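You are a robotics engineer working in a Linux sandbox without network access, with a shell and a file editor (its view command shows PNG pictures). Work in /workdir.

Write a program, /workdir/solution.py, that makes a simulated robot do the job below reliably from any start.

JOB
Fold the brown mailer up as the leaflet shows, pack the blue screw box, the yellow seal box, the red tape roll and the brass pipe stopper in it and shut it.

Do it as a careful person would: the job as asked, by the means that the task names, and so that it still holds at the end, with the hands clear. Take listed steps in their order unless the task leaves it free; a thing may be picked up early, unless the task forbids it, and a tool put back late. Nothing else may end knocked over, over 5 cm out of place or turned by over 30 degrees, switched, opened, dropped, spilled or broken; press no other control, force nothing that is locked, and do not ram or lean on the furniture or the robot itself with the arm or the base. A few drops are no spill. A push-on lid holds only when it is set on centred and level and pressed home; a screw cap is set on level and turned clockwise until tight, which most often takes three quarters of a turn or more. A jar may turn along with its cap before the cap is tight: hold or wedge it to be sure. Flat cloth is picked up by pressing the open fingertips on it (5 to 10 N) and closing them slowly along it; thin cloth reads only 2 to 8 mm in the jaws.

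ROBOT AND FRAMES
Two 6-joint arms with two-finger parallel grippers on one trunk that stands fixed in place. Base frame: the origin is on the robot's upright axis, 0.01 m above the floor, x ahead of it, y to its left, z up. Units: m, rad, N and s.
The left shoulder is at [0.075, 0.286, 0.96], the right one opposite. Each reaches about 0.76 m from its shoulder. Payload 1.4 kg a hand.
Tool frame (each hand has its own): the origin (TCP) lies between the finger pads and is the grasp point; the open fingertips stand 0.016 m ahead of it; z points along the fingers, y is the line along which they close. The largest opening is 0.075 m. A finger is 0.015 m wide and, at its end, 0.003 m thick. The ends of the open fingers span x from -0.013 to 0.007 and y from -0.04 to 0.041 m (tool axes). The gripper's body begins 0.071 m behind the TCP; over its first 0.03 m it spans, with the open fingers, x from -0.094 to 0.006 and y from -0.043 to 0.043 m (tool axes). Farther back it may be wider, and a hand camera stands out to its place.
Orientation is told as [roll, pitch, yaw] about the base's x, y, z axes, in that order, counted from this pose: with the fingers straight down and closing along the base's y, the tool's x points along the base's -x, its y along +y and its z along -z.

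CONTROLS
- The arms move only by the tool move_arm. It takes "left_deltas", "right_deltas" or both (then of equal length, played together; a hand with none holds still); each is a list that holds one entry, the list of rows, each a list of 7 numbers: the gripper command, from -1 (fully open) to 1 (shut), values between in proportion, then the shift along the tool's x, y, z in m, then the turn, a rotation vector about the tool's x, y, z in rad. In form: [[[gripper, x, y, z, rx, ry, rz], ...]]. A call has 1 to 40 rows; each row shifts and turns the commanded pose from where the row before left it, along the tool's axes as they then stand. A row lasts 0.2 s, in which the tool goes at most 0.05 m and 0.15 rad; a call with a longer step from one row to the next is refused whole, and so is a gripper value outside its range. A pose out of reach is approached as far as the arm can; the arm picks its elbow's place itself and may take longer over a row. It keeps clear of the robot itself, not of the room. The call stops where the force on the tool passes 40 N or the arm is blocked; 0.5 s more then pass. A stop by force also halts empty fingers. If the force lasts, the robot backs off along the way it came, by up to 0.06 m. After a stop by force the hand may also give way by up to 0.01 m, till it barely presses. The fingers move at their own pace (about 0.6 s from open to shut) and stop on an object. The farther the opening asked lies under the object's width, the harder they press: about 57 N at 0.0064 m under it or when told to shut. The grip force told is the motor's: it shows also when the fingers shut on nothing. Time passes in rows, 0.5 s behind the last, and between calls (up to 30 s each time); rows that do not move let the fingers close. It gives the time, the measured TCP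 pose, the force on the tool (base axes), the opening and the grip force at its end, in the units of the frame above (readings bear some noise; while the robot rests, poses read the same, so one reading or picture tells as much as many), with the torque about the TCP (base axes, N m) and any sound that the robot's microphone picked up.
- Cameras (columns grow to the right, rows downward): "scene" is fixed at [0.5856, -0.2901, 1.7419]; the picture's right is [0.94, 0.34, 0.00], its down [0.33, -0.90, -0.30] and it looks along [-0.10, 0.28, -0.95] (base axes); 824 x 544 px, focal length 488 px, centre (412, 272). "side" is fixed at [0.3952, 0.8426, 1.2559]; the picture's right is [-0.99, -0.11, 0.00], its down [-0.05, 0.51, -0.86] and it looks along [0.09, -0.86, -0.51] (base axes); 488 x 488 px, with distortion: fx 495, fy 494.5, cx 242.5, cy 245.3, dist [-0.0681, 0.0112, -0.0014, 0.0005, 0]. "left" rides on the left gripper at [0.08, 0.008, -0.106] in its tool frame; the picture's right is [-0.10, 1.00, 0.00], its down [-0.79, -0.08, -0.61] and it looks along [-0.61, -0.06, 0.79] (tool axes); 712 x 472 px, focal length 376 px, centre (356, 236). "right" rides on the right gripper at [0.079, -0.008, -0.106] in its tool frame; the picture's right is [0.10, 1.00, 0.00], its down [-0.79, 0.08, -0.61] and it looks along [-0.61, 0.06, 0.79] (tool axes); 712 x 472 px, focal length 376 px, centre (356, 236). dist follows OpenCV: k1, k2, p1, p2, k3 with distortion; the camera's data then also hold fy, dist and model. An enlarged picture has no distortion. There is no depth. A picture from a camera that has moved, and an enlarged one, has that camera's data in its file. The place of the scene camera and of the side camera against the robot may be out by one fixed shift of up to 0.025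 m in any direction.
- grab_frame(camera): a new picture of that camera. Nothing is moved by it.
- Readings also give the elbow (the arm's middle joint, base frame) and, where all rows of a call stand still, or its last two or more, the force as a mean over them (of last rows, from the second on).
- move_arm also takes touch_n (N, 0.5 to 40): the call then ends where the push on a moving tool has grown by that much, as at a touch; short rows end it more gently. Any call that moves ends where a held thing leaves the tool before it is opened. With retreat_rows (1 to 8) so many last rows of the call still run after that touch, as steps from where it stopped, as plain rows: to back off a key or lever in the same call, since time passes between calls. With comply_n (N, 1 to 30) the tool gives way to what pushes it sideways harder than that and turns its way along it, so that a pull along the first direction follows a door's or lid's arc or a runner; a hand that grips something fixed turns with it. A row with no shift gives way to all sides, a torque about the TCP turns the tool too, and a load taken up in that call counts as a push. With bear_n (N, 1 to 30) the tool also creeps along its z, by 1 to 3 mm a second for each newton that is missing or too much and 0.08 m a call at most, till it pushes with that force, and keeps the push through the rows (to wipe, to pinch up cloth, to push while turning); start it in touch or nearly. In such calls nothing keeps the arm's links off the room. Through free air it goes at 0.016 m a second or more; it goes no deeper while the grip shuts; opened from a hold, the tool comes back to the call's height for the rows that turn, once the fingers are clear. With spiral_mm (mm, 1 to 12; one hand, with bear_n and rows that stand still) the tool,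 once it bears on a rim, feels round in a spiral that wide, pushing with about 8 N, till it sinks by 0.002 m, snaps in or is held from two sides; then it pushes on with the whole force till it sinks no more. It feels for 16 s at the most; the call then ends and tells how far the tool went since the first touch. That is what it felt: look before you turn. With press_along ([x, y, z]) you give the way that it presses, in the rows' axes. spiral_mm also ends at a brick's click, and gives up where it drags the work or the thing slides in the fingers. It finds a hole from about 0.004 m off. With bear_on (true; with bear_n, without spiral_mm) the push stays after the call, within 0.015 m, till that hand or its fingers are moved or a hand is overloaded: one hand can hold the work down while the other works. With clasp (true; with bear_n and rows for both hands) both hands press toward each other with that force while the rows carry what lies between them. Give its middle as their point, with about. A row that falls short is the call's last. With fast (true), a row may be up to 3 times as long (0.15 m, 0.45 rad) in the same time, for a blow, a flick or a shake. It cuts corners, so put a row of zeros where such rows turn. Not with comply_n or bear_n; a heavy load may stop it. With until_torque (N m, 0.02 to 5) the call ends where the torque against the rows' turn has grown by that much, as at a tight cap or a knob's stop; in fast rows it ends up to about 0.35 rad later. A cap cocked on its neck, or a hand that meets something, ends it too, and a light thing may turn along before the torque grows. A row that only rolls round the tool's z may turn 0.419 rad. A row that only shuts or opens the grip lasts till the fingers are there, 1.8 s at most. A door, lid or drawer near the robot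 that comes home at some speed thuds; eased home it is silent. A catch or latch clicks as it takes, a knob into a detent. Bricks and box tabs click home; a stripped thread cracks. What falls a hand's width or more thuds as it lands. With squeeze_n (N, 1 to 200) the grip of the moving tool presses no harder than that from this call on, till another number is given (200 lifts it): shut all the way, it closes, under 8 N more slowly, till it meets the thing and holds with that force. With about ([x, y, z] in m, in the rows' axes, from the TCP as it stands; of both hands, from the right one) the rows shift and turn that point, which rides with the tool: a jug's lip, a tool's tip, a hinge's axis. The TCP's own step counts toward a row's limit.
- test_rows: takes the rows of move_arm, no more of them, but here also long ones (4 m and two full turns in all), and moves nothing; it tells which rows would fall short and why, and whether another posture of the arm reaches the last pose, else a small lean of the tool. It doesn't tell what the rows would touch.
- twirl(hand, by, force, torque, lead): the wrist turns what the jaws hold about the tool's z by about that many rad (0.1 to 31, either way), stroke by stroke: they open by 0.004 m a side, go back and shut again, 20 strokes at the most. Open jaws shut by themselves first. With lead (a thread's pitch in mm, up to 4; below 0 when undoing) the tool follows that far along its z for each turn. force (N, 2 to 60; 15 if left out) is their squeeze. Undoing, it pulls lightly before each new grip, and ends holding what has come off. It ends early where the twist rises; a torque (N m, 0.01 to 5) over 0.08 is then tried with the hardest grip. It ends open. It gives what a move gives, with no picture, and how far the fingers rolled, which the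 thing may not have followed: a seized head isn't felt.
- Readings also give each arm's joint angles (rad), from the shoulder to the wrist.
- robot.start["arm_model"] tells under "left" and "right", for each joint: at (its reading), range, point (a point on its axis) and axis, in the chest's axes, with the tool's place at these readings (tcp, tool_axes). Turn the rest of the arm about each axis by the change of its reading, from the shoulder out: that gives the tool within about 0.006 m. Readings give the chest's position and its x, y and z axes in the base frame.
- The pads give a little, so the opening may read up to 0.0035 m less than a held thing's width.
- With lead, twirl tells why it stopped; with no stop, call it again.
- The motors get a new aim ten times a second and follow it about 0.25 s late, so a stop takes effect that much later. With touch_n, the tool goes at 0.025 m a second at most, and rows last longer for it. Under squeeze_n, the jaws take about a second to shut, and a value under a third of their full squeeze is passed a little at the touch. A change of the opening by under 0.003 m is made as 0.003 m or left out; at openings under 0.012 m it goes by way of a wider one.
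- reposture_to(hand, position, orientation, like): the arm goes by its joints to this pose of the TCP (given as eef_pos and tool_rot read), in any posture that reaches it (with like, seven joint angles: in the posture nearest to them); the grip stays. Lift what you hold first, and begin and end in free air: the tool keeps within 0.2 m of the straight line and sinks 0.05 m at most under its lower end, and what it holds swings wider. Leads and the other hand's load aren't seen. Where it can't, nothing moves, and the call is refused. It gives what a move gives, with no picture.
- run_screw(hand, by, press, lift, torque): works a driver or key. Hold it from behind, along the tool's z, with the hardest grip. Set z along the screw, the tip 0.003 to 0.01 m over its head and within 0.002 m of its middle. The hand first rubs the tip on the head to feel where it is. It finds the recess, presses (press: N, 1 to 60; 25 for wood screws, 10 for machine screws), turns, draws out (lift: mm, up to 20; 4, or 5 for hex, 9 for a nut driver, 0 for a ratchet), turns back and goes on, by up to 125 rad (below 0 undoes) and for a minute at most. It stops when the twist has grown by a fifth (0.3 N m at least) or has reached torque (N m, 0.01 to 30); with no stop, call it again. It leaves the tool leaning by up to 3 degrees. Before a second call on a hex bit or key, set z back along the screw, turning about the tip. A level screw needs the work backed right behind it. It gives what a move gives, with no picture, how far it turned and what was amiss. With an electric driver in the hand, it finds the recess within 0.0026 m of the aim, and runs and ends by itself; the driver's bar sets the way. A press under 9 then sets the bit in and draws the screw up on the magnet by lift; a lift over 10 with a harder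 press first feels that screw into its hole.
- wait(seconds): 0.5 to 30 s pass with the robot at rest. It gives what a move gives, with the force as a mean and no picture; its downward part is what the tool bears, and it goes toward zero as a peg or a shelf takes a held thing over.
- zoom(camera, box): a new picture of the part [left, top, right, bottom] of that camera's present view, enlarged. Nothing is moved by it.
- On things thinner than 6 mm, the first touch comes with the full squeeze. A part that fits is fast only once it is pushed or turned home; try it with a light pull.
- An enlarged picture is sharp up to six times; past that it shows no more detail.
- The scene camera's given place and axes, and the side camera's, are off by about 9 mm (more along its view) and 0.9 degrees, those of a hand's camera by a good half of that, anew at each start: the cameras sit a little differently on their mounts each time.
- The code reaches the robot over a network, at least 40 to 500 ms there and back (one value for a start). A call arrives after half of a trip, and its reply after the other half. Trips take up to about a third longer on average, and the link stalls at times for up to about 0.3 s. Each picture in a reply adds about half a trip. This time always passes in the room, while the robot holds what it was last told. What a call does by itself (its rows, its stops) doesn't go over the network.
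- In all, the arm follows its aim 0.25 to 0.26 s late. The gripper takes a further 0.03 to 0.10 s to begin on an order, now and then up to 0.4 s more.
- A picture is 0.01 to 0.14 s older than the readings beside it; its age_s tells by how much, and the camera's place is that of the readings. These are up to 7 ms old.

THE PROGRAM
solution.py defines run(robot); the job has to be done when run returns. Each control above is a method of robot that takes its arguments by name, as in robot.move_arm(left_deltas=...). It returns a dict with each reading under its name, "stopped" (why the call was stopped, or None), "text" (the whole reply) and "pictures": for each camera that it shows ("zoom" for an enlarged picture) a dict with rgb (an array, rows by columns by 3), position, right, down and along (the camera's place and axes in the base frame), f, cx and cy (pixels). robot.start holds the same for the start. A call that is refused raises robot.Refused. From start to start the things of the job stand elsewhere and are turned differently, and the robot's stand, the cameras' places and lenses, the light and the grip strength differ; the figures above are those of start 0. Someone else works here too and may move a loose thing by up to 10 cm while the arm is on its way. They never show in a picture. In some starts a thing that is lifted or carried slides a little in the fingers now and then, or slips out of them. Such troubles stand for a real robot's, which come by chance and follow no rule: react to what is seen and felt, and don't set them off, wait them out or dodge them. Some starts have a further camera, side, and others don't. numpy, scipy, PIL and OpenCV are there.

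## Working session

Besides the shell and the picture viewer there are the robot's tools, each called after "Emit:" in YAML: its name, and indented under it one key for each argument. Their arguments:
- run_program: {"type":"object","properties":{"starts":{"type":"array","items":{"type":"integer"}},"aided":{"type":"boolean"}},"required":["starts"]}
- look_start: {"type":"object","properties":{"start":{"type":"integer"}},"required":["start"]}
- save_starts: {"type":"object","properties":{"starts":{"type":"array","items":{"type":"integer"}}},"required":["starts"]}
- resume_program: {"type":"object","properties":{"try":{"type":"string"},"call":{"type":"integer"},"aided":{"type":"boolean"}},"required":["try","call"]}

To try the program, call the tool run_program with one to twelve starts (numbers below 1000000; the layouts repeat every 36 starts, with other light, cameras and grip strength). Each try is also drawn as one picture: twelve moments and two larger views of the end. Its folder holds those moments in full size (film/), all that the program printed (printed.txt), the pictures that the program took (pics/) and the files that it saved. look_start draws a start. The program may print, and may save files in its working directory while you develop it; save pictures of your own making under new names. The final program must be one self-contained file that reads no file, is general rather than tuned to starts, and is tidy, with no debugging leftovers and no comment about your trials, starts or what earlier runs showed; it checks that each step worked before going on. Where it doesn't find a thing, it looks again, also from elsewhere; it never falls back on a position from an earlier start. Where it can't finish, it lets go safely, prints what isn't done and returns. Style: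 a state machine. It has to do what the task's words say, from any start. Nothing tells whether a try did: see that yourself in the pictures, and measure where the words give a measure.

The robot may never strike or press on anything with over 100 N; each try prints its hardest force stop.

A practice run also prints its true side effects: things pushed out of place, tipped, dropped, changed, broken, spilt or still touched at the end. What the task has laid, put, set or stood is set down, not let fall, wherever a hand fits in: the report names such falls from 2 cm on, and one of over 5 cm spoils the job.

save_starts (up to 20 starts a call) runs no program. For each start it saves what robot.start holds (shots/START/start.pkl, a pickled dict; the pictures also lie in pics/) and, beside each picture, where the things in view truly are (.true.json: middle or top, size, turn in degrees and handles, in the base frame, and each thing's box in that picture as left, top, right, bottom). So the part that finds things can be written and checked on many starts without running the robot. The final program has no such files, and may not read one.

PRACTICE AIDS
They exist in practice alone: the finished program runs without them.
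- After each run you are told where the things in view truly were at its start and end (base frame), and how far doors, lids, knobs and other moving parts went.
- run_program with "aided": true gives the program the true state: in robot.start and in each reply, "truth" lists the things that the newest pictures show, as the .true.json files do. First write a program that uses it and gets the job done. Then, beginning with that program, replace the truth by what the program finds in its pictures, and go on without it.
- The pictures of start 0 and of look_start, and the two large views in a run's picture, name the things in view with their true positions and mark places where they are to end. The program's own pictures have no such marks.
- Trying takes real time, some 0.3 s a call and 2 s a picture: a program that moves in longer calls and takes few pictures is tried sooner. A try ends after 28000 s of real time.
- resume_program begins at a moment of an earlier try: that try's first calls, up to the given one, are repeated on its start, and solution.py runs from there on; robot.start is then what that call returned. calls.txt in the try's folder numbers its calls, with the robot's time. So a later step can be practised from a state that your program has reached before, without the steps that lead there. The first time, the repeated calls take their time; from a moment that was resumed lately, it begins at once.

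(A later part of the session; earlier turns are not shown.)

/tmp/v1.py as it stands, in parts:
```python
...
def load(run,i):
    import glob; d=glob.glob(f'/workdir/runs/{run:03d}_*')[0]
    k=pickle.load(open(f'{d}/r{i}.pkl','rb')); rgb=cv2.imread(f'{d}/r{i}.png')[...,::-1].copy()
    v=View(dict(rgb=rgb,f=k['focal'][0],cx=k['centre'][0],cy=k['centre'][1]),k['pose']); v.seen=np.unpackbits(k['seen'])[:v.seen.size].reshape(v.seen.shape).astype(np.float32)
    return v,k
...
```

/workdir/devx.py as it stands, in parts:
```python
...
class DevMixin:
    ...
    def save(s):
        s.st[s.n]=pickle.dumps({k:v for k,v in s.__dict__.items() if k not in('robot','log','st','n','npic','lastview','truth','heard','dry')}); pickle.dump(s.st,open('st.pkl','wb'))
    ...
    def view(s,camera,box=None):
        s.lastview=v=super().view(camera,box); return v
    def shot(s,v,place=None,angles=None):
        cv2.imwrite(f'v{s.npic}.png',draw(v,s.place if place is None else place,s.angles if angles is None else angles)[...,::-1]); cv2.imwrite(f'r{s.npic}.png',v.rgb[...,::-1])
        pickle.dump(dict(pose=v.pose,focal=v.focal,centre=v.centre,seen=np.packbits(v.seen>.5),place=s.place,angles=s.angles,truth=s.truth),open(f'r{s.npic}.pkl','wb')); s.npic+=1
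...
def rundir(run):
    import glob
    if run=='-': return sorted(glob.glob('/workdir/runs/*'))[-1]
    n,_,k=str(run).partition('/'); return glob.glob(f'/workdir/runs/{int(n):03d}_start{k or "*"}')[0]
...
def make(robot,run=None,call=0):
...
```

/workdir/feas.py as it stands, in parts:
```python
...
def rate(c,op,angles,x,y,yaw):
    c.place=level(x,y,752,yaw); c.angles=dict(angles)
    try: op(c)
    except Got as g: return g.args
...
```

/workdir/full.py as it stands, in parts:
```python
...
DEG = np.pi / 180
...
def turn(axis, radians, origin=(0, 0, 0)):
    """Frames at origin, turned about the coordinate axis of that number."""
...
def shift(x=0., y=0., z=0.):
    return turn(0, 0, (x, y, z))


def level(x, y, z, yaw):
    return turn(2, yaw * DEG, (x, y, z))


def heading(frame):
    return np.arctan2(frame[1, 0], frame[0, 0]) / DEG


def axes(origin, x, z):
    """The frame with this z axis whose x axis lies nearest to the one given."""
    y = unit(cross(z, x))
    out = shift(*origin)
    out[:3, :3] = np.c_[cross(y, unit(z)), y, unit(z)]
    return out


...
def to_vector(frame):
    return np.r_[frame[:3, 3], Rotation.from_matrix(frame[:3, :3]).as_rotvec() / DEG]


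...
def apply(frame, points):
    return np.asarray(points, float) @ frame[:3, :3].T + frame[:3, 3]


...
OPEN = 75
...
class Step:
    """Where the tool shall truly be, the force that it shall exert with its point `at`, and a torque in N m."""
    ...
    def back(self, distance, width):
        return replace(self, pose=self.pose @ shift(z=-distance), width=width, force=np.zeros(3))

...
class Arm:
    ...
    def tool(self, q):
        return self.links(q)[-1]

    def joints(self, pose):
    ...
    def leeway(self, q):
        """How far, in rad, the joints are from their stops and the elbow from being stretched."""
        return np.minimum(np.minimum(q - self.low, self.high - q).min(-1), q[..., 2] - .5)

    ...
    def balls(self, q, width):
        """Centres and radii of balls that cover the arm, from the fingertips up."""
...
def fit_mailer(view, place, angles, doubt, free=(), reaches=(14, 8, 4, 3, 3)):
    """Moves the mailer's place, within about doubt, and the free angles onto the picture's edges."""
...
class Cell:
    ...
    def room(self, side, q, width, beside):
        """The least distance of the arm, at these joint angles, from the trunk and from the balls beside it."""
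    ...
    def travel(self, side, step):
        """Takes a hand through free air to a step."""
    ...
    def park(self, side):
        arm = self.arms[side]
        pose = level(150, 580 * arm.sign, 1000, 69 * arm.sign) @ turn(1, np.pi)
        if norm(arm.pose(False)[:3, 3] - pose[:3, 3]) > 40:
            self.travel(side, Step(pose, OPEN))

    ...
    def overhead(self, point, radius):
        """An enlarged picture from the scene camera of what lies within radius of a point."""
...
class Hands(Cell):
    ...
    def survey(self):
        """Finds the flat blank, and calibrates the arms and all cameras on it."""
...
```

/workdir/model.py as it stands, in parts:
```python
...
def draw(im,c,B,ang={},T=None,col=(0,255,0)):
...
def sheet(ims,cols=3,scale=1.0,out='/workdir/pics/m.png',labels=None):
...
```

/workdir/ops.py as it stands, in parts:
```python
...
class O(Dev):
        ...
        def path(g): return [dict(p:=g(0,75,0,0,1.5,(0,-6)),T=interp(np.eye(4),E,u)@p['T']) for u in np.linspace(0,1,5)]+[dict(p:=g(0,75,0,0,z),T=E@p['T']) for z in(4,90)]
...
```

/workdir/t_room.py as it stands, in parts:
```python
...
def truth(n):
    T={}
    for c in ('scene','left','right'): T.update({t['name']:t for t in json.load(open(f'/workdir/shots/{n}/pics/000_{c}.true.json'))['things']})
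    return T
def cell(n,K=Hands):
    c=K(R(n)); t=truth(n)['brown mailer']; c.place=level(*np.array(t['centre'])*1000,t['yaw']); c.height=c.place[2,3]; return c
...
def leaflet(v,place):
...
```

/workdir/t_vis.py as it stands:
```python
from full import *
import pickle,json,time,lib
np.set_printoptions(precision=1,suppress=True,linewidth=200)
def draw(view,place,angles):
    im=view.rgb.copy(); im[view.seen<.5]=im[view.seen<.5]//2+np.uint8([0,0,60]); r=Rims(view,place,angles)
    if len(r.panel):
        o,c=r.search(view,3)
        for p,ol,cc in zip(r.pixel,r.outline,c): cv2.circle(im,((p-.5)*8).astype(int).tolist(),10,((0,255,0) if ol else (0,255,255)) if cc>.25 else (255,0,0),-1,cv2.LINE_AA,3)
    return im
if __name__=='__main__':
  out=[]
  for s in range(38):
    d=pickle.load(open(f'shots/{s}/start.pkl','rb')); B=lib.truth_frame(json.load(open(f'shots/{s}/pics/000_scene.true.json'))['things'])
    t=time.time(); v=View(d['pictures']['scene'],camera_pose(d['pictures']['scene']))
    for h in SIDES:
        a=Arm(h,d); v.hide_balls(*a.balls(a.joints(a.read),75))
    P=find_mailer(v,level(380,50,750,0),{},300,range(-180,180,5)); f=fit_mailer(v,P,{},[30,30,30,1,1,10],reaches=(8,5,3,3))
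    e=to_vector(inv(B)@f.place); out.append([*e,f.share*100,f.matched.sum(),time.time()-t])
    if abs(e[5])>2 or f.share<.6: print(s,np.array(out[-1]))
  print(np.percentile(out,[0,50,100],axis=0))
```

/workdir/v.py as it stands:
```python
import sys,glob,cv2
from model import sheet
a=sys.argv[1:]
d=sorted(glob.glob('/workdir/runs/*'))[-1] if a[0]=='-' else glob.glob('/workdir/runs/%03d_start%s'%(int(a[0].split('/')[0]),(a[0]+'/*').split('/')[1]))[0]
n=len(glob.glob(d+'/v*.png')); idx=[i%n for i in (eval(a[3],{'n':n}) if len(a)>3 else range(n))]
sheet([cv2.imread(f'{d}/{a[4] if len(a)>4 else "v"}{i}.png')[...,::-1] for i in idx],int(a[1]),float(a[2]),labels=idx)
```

View /workdir/pics/m.png

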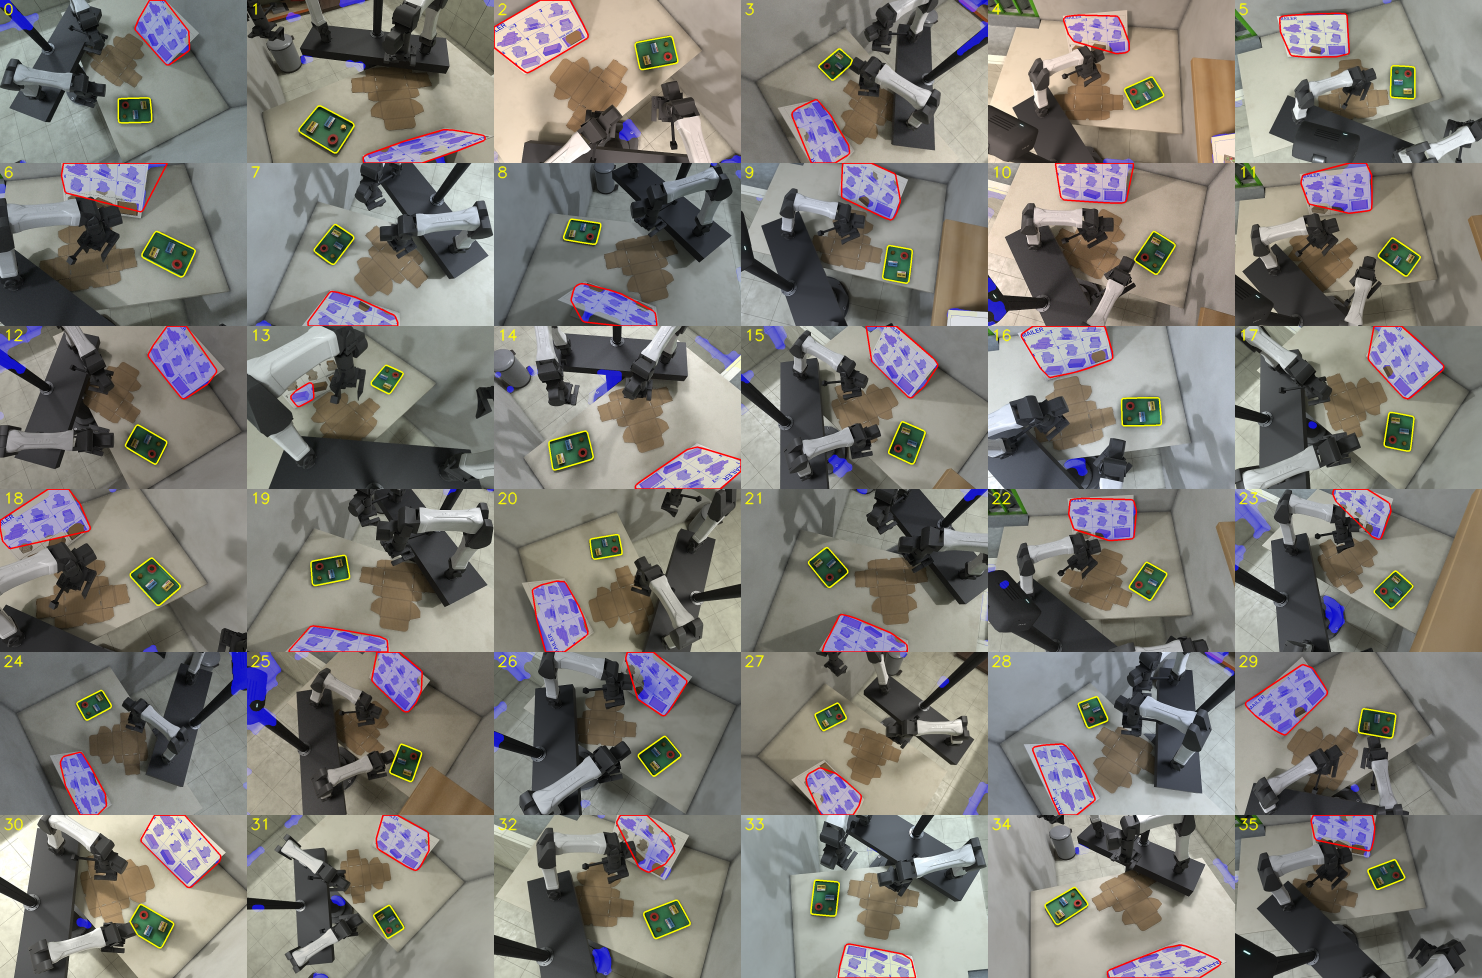

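```bash
cd /workdir && cat > /tmp/a.py <<'E'
import sys; sys.path.insert(0,'/workdir')
from t_room import *
np.set_printoptions(precision=0,suppress=True,linewidth=200)
c=cell(0); a=c.arms['right']; print(a.low/DEG,a.high/DEG)
def ext(q):
    b,r=a.balls(q,75); return (b-r[:,None]).min(0),(b+r[:,None]).max(0)
q=a.joints(level(150,-580,1000,-69)@turn(1,np.pi)); print(q/DEG,ext(q))
for q in ([30,-50,150,60,90,0],[45,-40,135,75,90,0],[20,-60,160,20,90,0],[0,-60,160,0,90,0],[40,-30,130,80,90,0],[40,-20,125,85,90,0]):
    q=np.array(q)*DEG; print(q/DEG,a.tool(q)[:3,3],ext(q),c.room('right',q[None],75,None).round())
print('start extents')
E=[]
for n in range(36):
    c=cell(n); a=c.arms['right']; e=ext(a.joints(a.read)); a=c.arms['left']; f=ext(a.joints(a.read)); E.append([e[0][1],f[1][1],*np.array(c.robot.start['pictures']['scene']['position'])*1000])
print(np.array(E).T)
# items: least tilt from vertical at which some arm reaches
out=[]
for n in range(36):
    c=cell(n); T=truth(n); row=[]
    for k in ('blue screw box','yellow seal box','red tape roll','brass pipe stopper'):
        if k not in T: row.append('?'); continue
        p=np.array(T[k]['centre'])*1000; best=(99,'')
        for h,a in c.arms.items():
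            o=heading(axes(X,p-a.shoulder,Z))
            for pitch in range(0,85,5):
                P=np.array([level(*p,o)@turn(1,-pitch*DEG)@turn(2,r*DEG)@turn(1,np.pi)@shift(z=-12) for r in (0,)])
                if a.leeway(a.joints(P)).max()>.02: best=min(best,(pitch,h[0])); break
        row.append(f'{best[0]}{best[1]}')
    out.append(f'{n}:'+','.join(row))
print('  '.join(out))
E
python3 /tmp/a.py
```

```text
[-148.  -88.    2.  -88.    2. -118.] [173. 118. 175.  88. 178. 118.]
[-72.  15.  83.  82.  90.  -3.] (array([  31., -734.,  985.]), array([ 240., -299., 1308.]))
[ 30. -50. 150.  60.  90.   0.] [ 156. -245.  905.] (array([-140., -433.,  891.]), array([ 243., -161., 1222.])) 9.0
[ 45. -40. 135.  75.  90.   0.] [ 129. -231.  956.] (array([ -88., -448.,  941.]), array([ 231., -129., 1256.])) 59.0
[ 20. -60. 160.  20.  90.   0.] [ 275. -222.  950.] (array([-178., -413.,  908.]), array([ 301., -169., 1184.])) 26.0
[  0. -60. 160.   0.  90.   0.] [ 332. -300. 1023.] (array([-191., -362.,  932.]), array([ 347., -238., 1211.])) 58.0
[ 40. -30. 130.  80.  90.   0.] [ 133. -238.  965.] (array([ -68., -414.,  950.]), array([ 264., -124., 1281.])) 68.0
[ 40. -20. 125.  85.  90.   0.] [ 134. -238.  974.] (array([ -36., -387.,  959.]), array([ 286., -106., 1298.])) 77.0
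start extents
[[-331. -553. -330. -321. -462. -584. -550. -323. -551. -544. -317. -324. -332. -516. -328. -334. -315. -333. -539. -321. -559. -328. -571. -527. -464. -332. -323. -733. -310. -329. -324. -326.
  -475. -336. -576. -473.]
 [ 312.  323.  311.  324.  358.  306.  311.  322.  324.  316.  324.  325.  312.  321.  321.  313.  332.  308.  322.  323.  312.  313.  319.  329.  332.  313.  331.  290.  325.  304.  322.  321.
   339.  306.  306.  330.]
 [ 586.  904.  387.  345.  148.  -16.   93.  577.  737.  223.  269.  156.  490.   37.  728.  359.  412.  462.   99.  608.  387.  641.    8.  325.  284.  305.  386.  573.  383.  211.  442.  492.
   276.  525.  835.  167.]
 [-290.  111.  -13.  371. -272.  -79. -215.  245.  432. -369. -197. -280. -191.    7.   53. -463.  -55. -232. -181.  423.  245.  133. -332. -332.  565. -372. -226.  -93.  473. -132. -222.  -86.
  -190.   -4.  291. -133.]
 [1742. 1625. 1799. 1743. 2145. 2194. 1758. 1735. 1698. 2101. 2084. 2109. 1746. 1455. 1769. 2014. 1761. 1704. 1777. 1693. 1807. 1753. 2093. 1774. 2162. 2053. 1736. 1805. 1704. 2114. 2021. 1851.
  1822. 1763. 1665. 1799.]]
0:30r,40r,10r,15r  1:10r,15r,30r,20r  2:45r,30r,35r,55r  3:20r,20r,45r,35l  4:40l,55l,25l,25l  5:0r,0r,15r,15r  6:25r,15r,10r,25r  7:30r,20r,45r,45r  8:10r,30r,15r,0r  9:15r,15r,35r,30r  10:40r,50l,20r,20r  11:25r,35r,40r,25r  12:30r,10r,35r,45r  13:45r,25r,40r,60r  14:15r,35r,30r,15r  15:35r,35r,15r,25r  16:35r,55r,40l,30r  17:55r,50r,30r,50r  18:10r,10r,30r,20r  19:40r,20r,45r,60r  20:30r,35r,10r,15r  21:30r,45r,45r,30r  22:25r,40r,10r,5r  23:30r,45r,15r,15r  24:35l,45l,60l,40l  25:10r,15r,30r,25r  26:35r,20r,50r,50r  27:0r,15r,0r,0r  28:25r,45r,35l,25l  29:35r,25r,20r,35r  30:15r,35r,20r,5r  31:25r,10r,15r,35r  32:35r,45l,20l,20r  33:10r,5r,30r,25r  34:15r,35r,15r,0r  35:40l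,25l,50r,60l
```

```bash
cd /workdir && cat > /tmp/a.py <<'E'
import sys; sys.path.insert(0,'/workdir')
from t_room import *
from collections import Counter
C=Counter()
for n in range(38):
    T=truth(n)
    for k in ('brown mailer','blue screw box','yellow seal box','red tape roll','brass pipe stopper'):
        if k in T: C[k,tuple(T[k]['size']),T[k]['tilt'],round(T[k]['foot_top_z'][0]-T['brown mailer']['foot_top_z'][0],3)]+=1
for k in sorted(C): print(k,C[k])
E
python3 /tmp/a.py
cat > solution.py <<'E'
import sys; sys.path.insert(0,'/workdir')
from devx import *
def run(robot):
    c=make(robot,63,291); do=c.do
    c.park('left'); c.park('right')
    c.shot(c.overhead((600,-250,760),140)); c.shot(c.overhead(apply(c.place,(0,20,80)),200))
    for p,pitch,yaw in (((560,-250,830),30,5),((480,-260,830),10,30),((540,-317,800),20,-20)):
        c.travel('right',Step(level(*p,yaw)@turn(1,np.pi-pitch*DEG),OPEN)); c.shot(c.view('right'))
    c.save()
E
python3 dry.py
```

```text
('blue screw box', (0.056, 0.032, 0.016), 0, 0.004) 38
('brass pipe stopper', (0.029, 0.025, 0.02), 0, 0.004) 38
('brown mailer', (0.186, 0.113, 0.003), 0, 0.0) 38
('red tape roll', (0.046, 0.048, 0.016), 0, 0.004) 38
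('yellow seal box', (0.052, 0.036, 0.016), 0, 0.004) 38Traceback (most recent call last):
  File "/workdir/dry.py", line 22, in <module>
    t=time.time(); f=Fake(); solution.run(f); print('dry ok',f.c.n,round(time.time()-t))
                             ~~~~~~~~~~~~^^^
  File "/workdir/solution.py", line 6, in run
    c.shot(c.overhead((600,-250,760),140)); c.shot(c.overhead(apply(c.place,(0,20,80)),200))
           ~~~~~~~~~~^^^^^^^^^^^^^^^^^^^^
  File "/workdir/full.py", line 768, in overhead
    return self.view('scene', [*middle - half, *middle + half])
           ~~~~~~~~~^^^^^^^^^^^^^^^^^^^^^^^^^^^^^^^^^^^^^^^^^^^
  File "/workdir/devx.py", line 26, in view
    s.lastview=v=super().view(camera,box); return v
                 ~~~~~~~~~~~~^^^^^^^^^^^^
  File "/workdir/full.py", line 746, in view
    self.call('zoom', camera=camera, box=[int(edge) for edge in box]))
    ~~~~~~~~~^^^^^^^^^^^^^^^^^^^^^^^^^^^^^^^^^^^^^^^^^^^^^^^^^^^^^^^^
  File "/workdir/devx.py", line 17, in call
    r=super().call(name,**a); s.n+=1; s.t=r.get('t')
  File "/workdir/full.py", line 626, in call
    reply = getattr(self.robot, name)(**arguments)
            ~~~~~~~^^^^^^^^^^^^^^^^^^
  File "/workdir/devx.py", line 85, in __getattr__
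    def __getattr__(s,k): return getattr(s._r,k)
                                 ~~~~~~~^^^^^^^^
AttributeError: 'Fake' object has no attribute 'zoom'
```

Emit:
resume_program:
  try: "063_start33"
  call: 291
  aided: true

```text
start 33: the program ran to its end; ended at 730 s after 9 calls; force stops 0; side effects: none; picture: runs/074_start33/film.png
truly, at the start (base frame, m): brown mailer middle [0.355, 0.037, 0.753], turned -67.0 degrees; blue screw box middle [0.567, -0.235, 0.764], turned 122.0 degrees; brown mailer inside top [0.359, 0.039, 0.755], turned -67.0 degrees; yellow seal box middle [0.546, -0.317, 0.764], turned 122.0 degrees; red tape roll middle [0.655, -0.261, 0.764], turned 118.0 degrees; brass pipe stopper middle [0.627, -0.192, 0.766], turned 118.0 degrees; brown mailer front wall middle [0.274, 0.002, 0.753], turned to 0.0 degrees (shut 90.0, open 0.0); brown mailer left front ear middle [0.23, 0.109, 0.753], turned to -0.0 degrees (shut 90.0, open 0.0); brown mailer left outer wall middle [0.306, 0.153, 0.753], turned to -0.0 degrees (shut 90.0, open 0.0); brown mailer left wall top middle [0.292, 0.186, 0.753], turned to 0.0 degrees (shut 90.0, open 0.0); brown mailer right front ear middle [0.32, -0.103, 0.753], turned to -0.0 degrees (shut 90.0, open 0.0); brown mailer back wall middle [0.438, 0.072, 0.753], turned to -0.0 degrees (shut 90.0, open 0.0); brown mailer left inner wall middle [0.279, 0.219, 0.753], turned to 0.0 degrees (shut 90.0, open 0.0); brown mailer left back ear middle [0.391, 0.177, 0.753], turned to 0.0 degrees (shut 90.0, open 0.0); brown mailer right outer wall middle [0.405, -0.079, 0.753], turned to -0.0 degrees (shut 90.0, open 0.0); brown mailer right inner wall middle [0.432, -0.145, 0.753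], turned to 0.0 degrees (shut 90.0, open 0.0)
truly, at the end (base frame, m): brown mailer middle [0.386, 0.028, 0.753], turned -90.0 degrees; blue screw box middle [0.567, -0.235, 0.764], turned 122.0 degrees; brown mailer inside top [0.39, 0.028, 0.755], turned -90.0 degrees; yellow seal box middle [0.546, -0.317, 0.764], turned 122.0 degrees; red tape roll middle [0.655, -0.261, 0.764], turned 118.0 degrees; brass pipe stopper middle [0.627, -0.192, 0.766], turned 118.0 degrees; green order tray middle [0.586, -0.259, 0.763], turned 118.0 degrees; brown mailer right lid wing middle [0.443, -0.078, 0.874], turned to 0.2 degrees (shut 90.0, open 0.0); brown mailer right outer wall middle [0.387, -0.066, 0.786], turned to 89.6 degrees (shut 90.0, open 0.0); brown mailer right wall top middle [0.387, -0.062, 0.818], turned to 90.3 degrees (shut 90.0, open 0.0); brown mailer right inner wall middle [0.387, -0.058, 0.786], turned to 89.1 degrees (shut 90.0, open 0.0); brown mailer right front ear middle [0.355, -0.062, 0.785], turned to 89.5 degrees (shut 90.0, open 0.0); brown mailer back wall middle [0.443, 0.028, 0.786], turned to 90.2 degrees (shut 90.0, open 0.0); brown mailer lid middle [0.442, 0.028, 0.873], turned to -0.2 degrees (shut 90.0, open 0.0); brown mailer tuck flap middle [0.42, 0.028, 0.947], turned to 50.4 degrees (shut 90.0, open 0.0); brown mailer front wall middle [0.329, 0.028, 0.786], turned to 89.4 degrees (shut 90.0, open 0.0)
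truly, parts that move: brown mailer front wall turns from 90 (shut) to 0 (open) degrees: 0 at the start, 0 to 89.4 on the way, 89.4 at the end; brown mailer left front ear turns from 90 (shut) to 0 (open) degrees: -0 at the start, -0 to -0 on the way, -0 at the end; brown mailer left outer wall turns from 90 (shut) to 0 (open) degrees: -0 at the start, -0 to -0 on the way, -0 at the end; brown mailer left wall top turns from 90 (shut) to 0 (open) degrees: 0 at the start, 0 to 89.4 on the way, 89.4 at the end; brown mailer right front ear turns from 90 (shut) to 0 (open) degrees: -0 at the start, -0 to 89.5 on the way, 89.5 at the end; brown mailer back wall turns from 90 (shut) to 0 (open) degrees: -0 at the start, -0 to 90.2 on the way, 90.2 at the end; brown mailer left inner wall turns from 90 (shut) to 0 (open) degrees: 0 at the start, 0 to 0 on the way, 0 at the end; brown mailer left back ear turns from 90 (shut) to 0 (open) degrees: 0 at the start, 0 to 0 on the way, 0 at the end
```

```bash
cd /workdir && python3 v.py - 2 1 "[0,2,3,4]" r; python3 -c "
import pickle
for i in (0,2):
  for k,t in pickle.load(open(f'runs/074_start33/r{i}.pkl','rb'))['truth'].items():
    if 'tray' in k or 'leaf' in k: print(t)"
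```

```text
{'name': 'green order tray', 'centre': [0.586, -0.259, 0.763], 'size': [0.16, 0.22, 0.022], 'yaw': 118.0, 'tilt': 0, 'foot_top_z': [0.752, 0.774]}
```

View /workdir/pics/m.png

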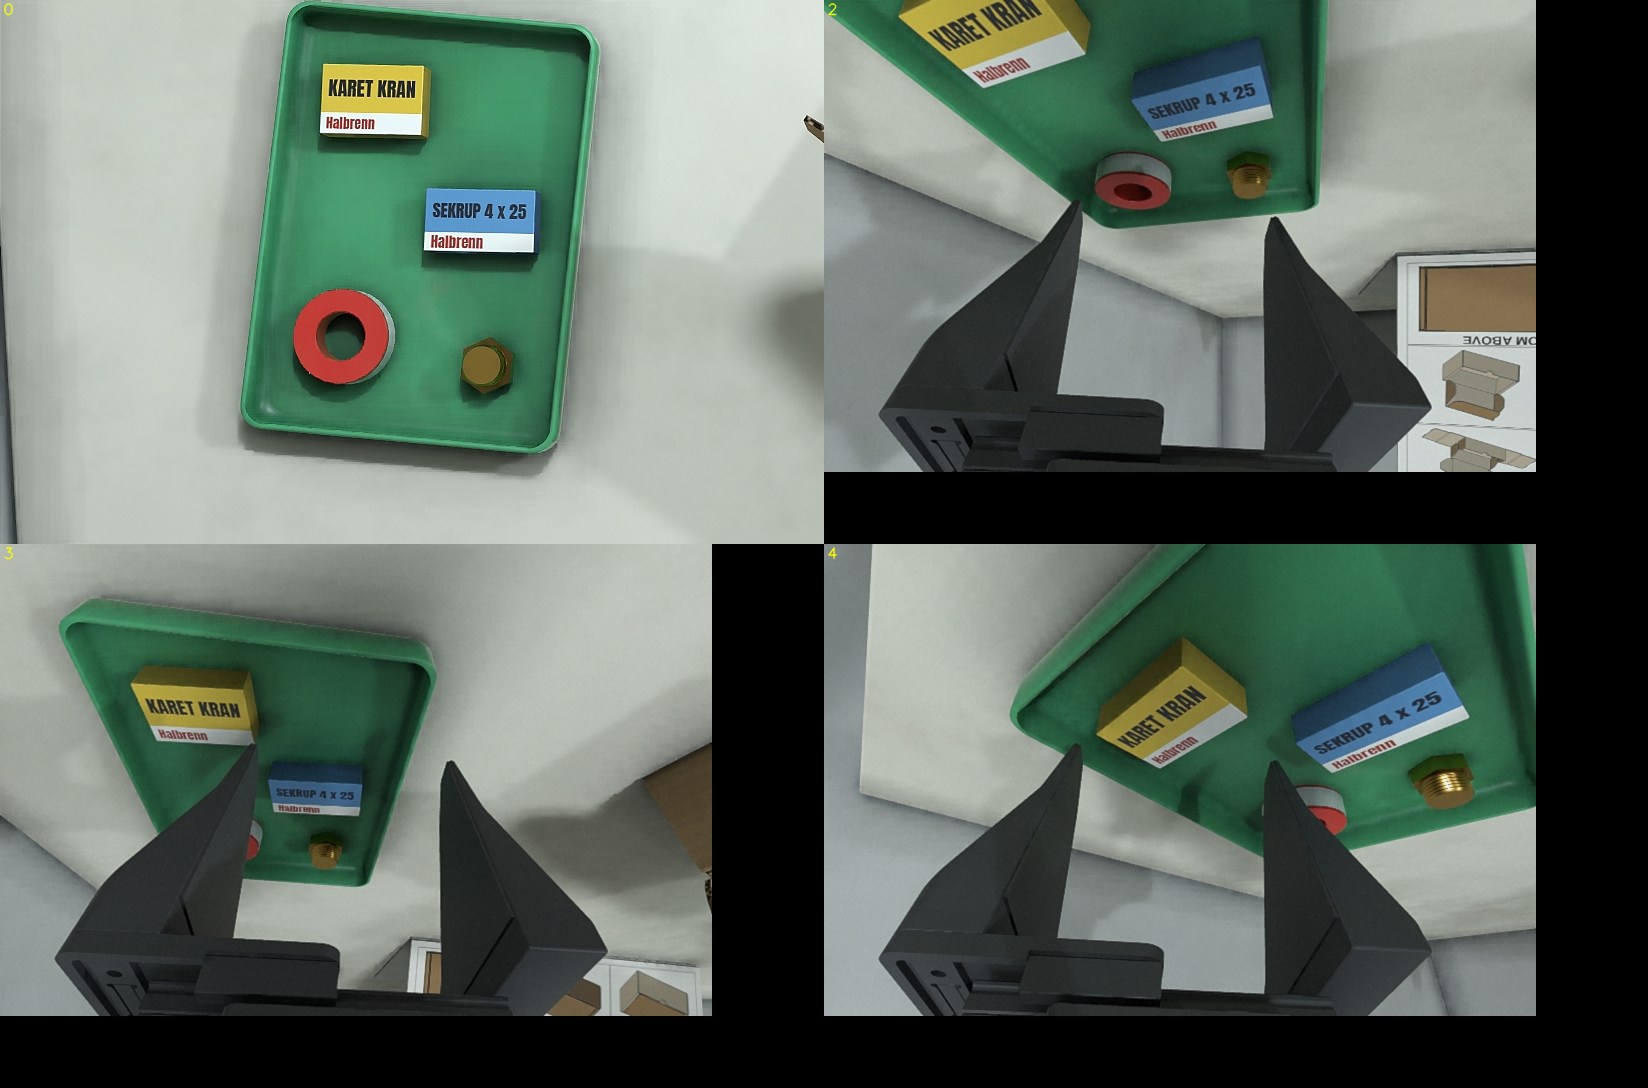

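```bash
cd /workdir
cat pic.py; grep -n "def draw" -A12 t_vis.py; cat > /tmp/a.py <<'E'
import sys; sys.path.insert(0,'/workdir')
from devx import *
import glob
st=pickle.load(open(rundir(36)+'/st.pkl','rb')); s=pickle.loads(st[39]); print(to_vector(s['place']),heading(s['place']),to_vector(s['scene_error']))
print(len(glob.glob('/workdir/runs/*/r*.pkl')))
E
python3 /tmp/a.py
```

```text
import sys; sys.path.insert(0,'/workdir')
from devx import *
def load(run,i):
    import glob; d=glob.glob(f'/workdir/runs/{run:03d}_*')[0]
    k=pickle.load(open(f'{d}/r{i}.pkl','rb')); rgb=cv2.imread(f'{d}/r{i}.png')[...,::-1].copy()
    v=View(dict(rgb=rgb,f=k['focal'][0],cx=k['centre'][0],cy=k['centre'][1]),k['pose']); v.seen=np.unpackbits(k['seen'])[:v.seen.size].reshape(v.seen.shape).astype(np.float32)
    return v,k
if __name__=='__main__':
  for i in (14,15,16,17,18,19):
    v,k=load(44,i); f=fit_mailer(v,k['place'],k['angles'],(10,10,1,.15,.15,4),['front wall'],(20,14,8,4,3)); print(i,round(f.angles['front wall']),f.matched[1],round(f.share,2),{n:round(t['now']) for n,t in k['truth'].items() if 'front' in n}, [ (n,t.get('middle')) for n,t in k['truth'].items() if 'front ear' in n or n=='brown mailer'])
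4:def draw(view,place,angles):
5-    im=view.rgb.copy(); im[view.seen<.5]=im[view.seen<.5]//2+np.uint8([0,0,60]); r=Rims(view,place,angles)
6-    if len(r.panel):
7-        o,c=r.search(view,3)
8-        for p,ol,cc in zip(r.pixel,r.outline,c): cv2.circle(im,((p-.5)*8).astype(int).tolist(),10,((0,255,0) if ol else (0,255,255)) if cc>.25 else (255,0,0),-1,cv2.LINE_AA,3)
9-    return im
10-if __name__=='__main__':
11-  out=[]
12-  for s in range(38):
13-    d=pickle.load(open(f'shots/{s}/start.pkl','rb')); B=lib.truth_frame(json.load(open(f'shots/{s}/pics/000_scene.true.json'))['things'])
14-    t=time.time(); v=View(d['pictures']['scene'],camera_pose(d['pictures']['scene']))
15-    for h in SIDES:
16-        a=Arm(h,d); v.hide_balls(*a.balls(a.joints(a.read),75))
[347.8  37.1 755.2  -0.    0.  -67.1] -67.10844455332037 [-22.1   0.9  -6.    0.1  -0.2  -0.5]
429
```

```bash
cd /workdir && cat > /tmp/a.py <<'E'
import sys; sys.path.insert(0,'/workdir')
from pic import *
from model import sheet
v,k=load(74,1); print(to_vector(k['place']),k['angles'])
ims=[]
for dx in ((0,0,0),(8,8,3),(-8,5,-3),(15,-15,0)):
  for doubt in ((10,10,1,.15,.15,4),(10,10,.1,.01,.01,4)):
    f=fit_mailer(v,level(379+dx[0],28+dx[1],755.2,-90+dx[2]),k['angles'],doubt); print(dx,to_vector(f.place),round(f.share,2),f.matched.sum())
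ims=[draw(v,f.place,f.angles)]
B={f'{s} {n}':90 for s in SIDES for n in('back ear','front ear','outer wall','wall top','inner wall')}|{'front wall':89,'back wall':90,'tuck':50,'lid':0}
f=fit_mailer(v,level(379,28,755.2,-90),B,doubt); print(to_vector(f.place),round(f.share,2),f.matched.sum()); ims.append(draw(v,f.place,f.angles))
sheet(ims,2,1)
E
python3 /tmp/a.py
```

```text
[385.   30.  755.2   0.    0.  -90. ] {'left inner wall': 90.0, 'right inner wall': np.float64(89.9989101628914), 'left back ear': np.float64(89.72786039940537), 'right back ear': np.float64(87.54513302429586), 'front wall': np.float64(85.9401811956563), 'tuck': 50, 'left front ear': np.float64(91.99254737379941), 'right front ear': np.float64(91.95564977937838), 'back wall': np.float64(88.50882250688112), 'right outer wall': np.float64(90.0543110122972), 'right wall top': np.float64(89.99586007209301), 'left outer wall': 90, 'left wall top': 90.0, 'lid': 0}
(0, 0, 0) [379.   27.1 755.    0.    0.1 -89.6] 0.54 366
(0, 0, 0) [379.   27.  755.2   0.    0.  -89.7] 0.54 361
(8, 8, 3) [379.   27.1 755.    0.    0.1 -89.6] 0.54 365
(8, 8, 3) [379.   27.  755.2   0.    0.  -89.6] 0.54 363
(-8, 5, -3) [378.9  27.2 755.4   0.   -0.  -89.7] 0.64 344
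(-8, 5, -3) [378.9  27.3 755.2   0.   -0.  -89.7] 0.64 345
(15, -15, 0) [383.    9.6 755.2  -0.    0.  -96.5] 0.19 125
(15, -15, 0) [383.    9.6 755.2  -0.    0.  -96.5] 0.19 127
[378.8  27.3 755.2   0.   -0.  -89.7] 0.65 352
```

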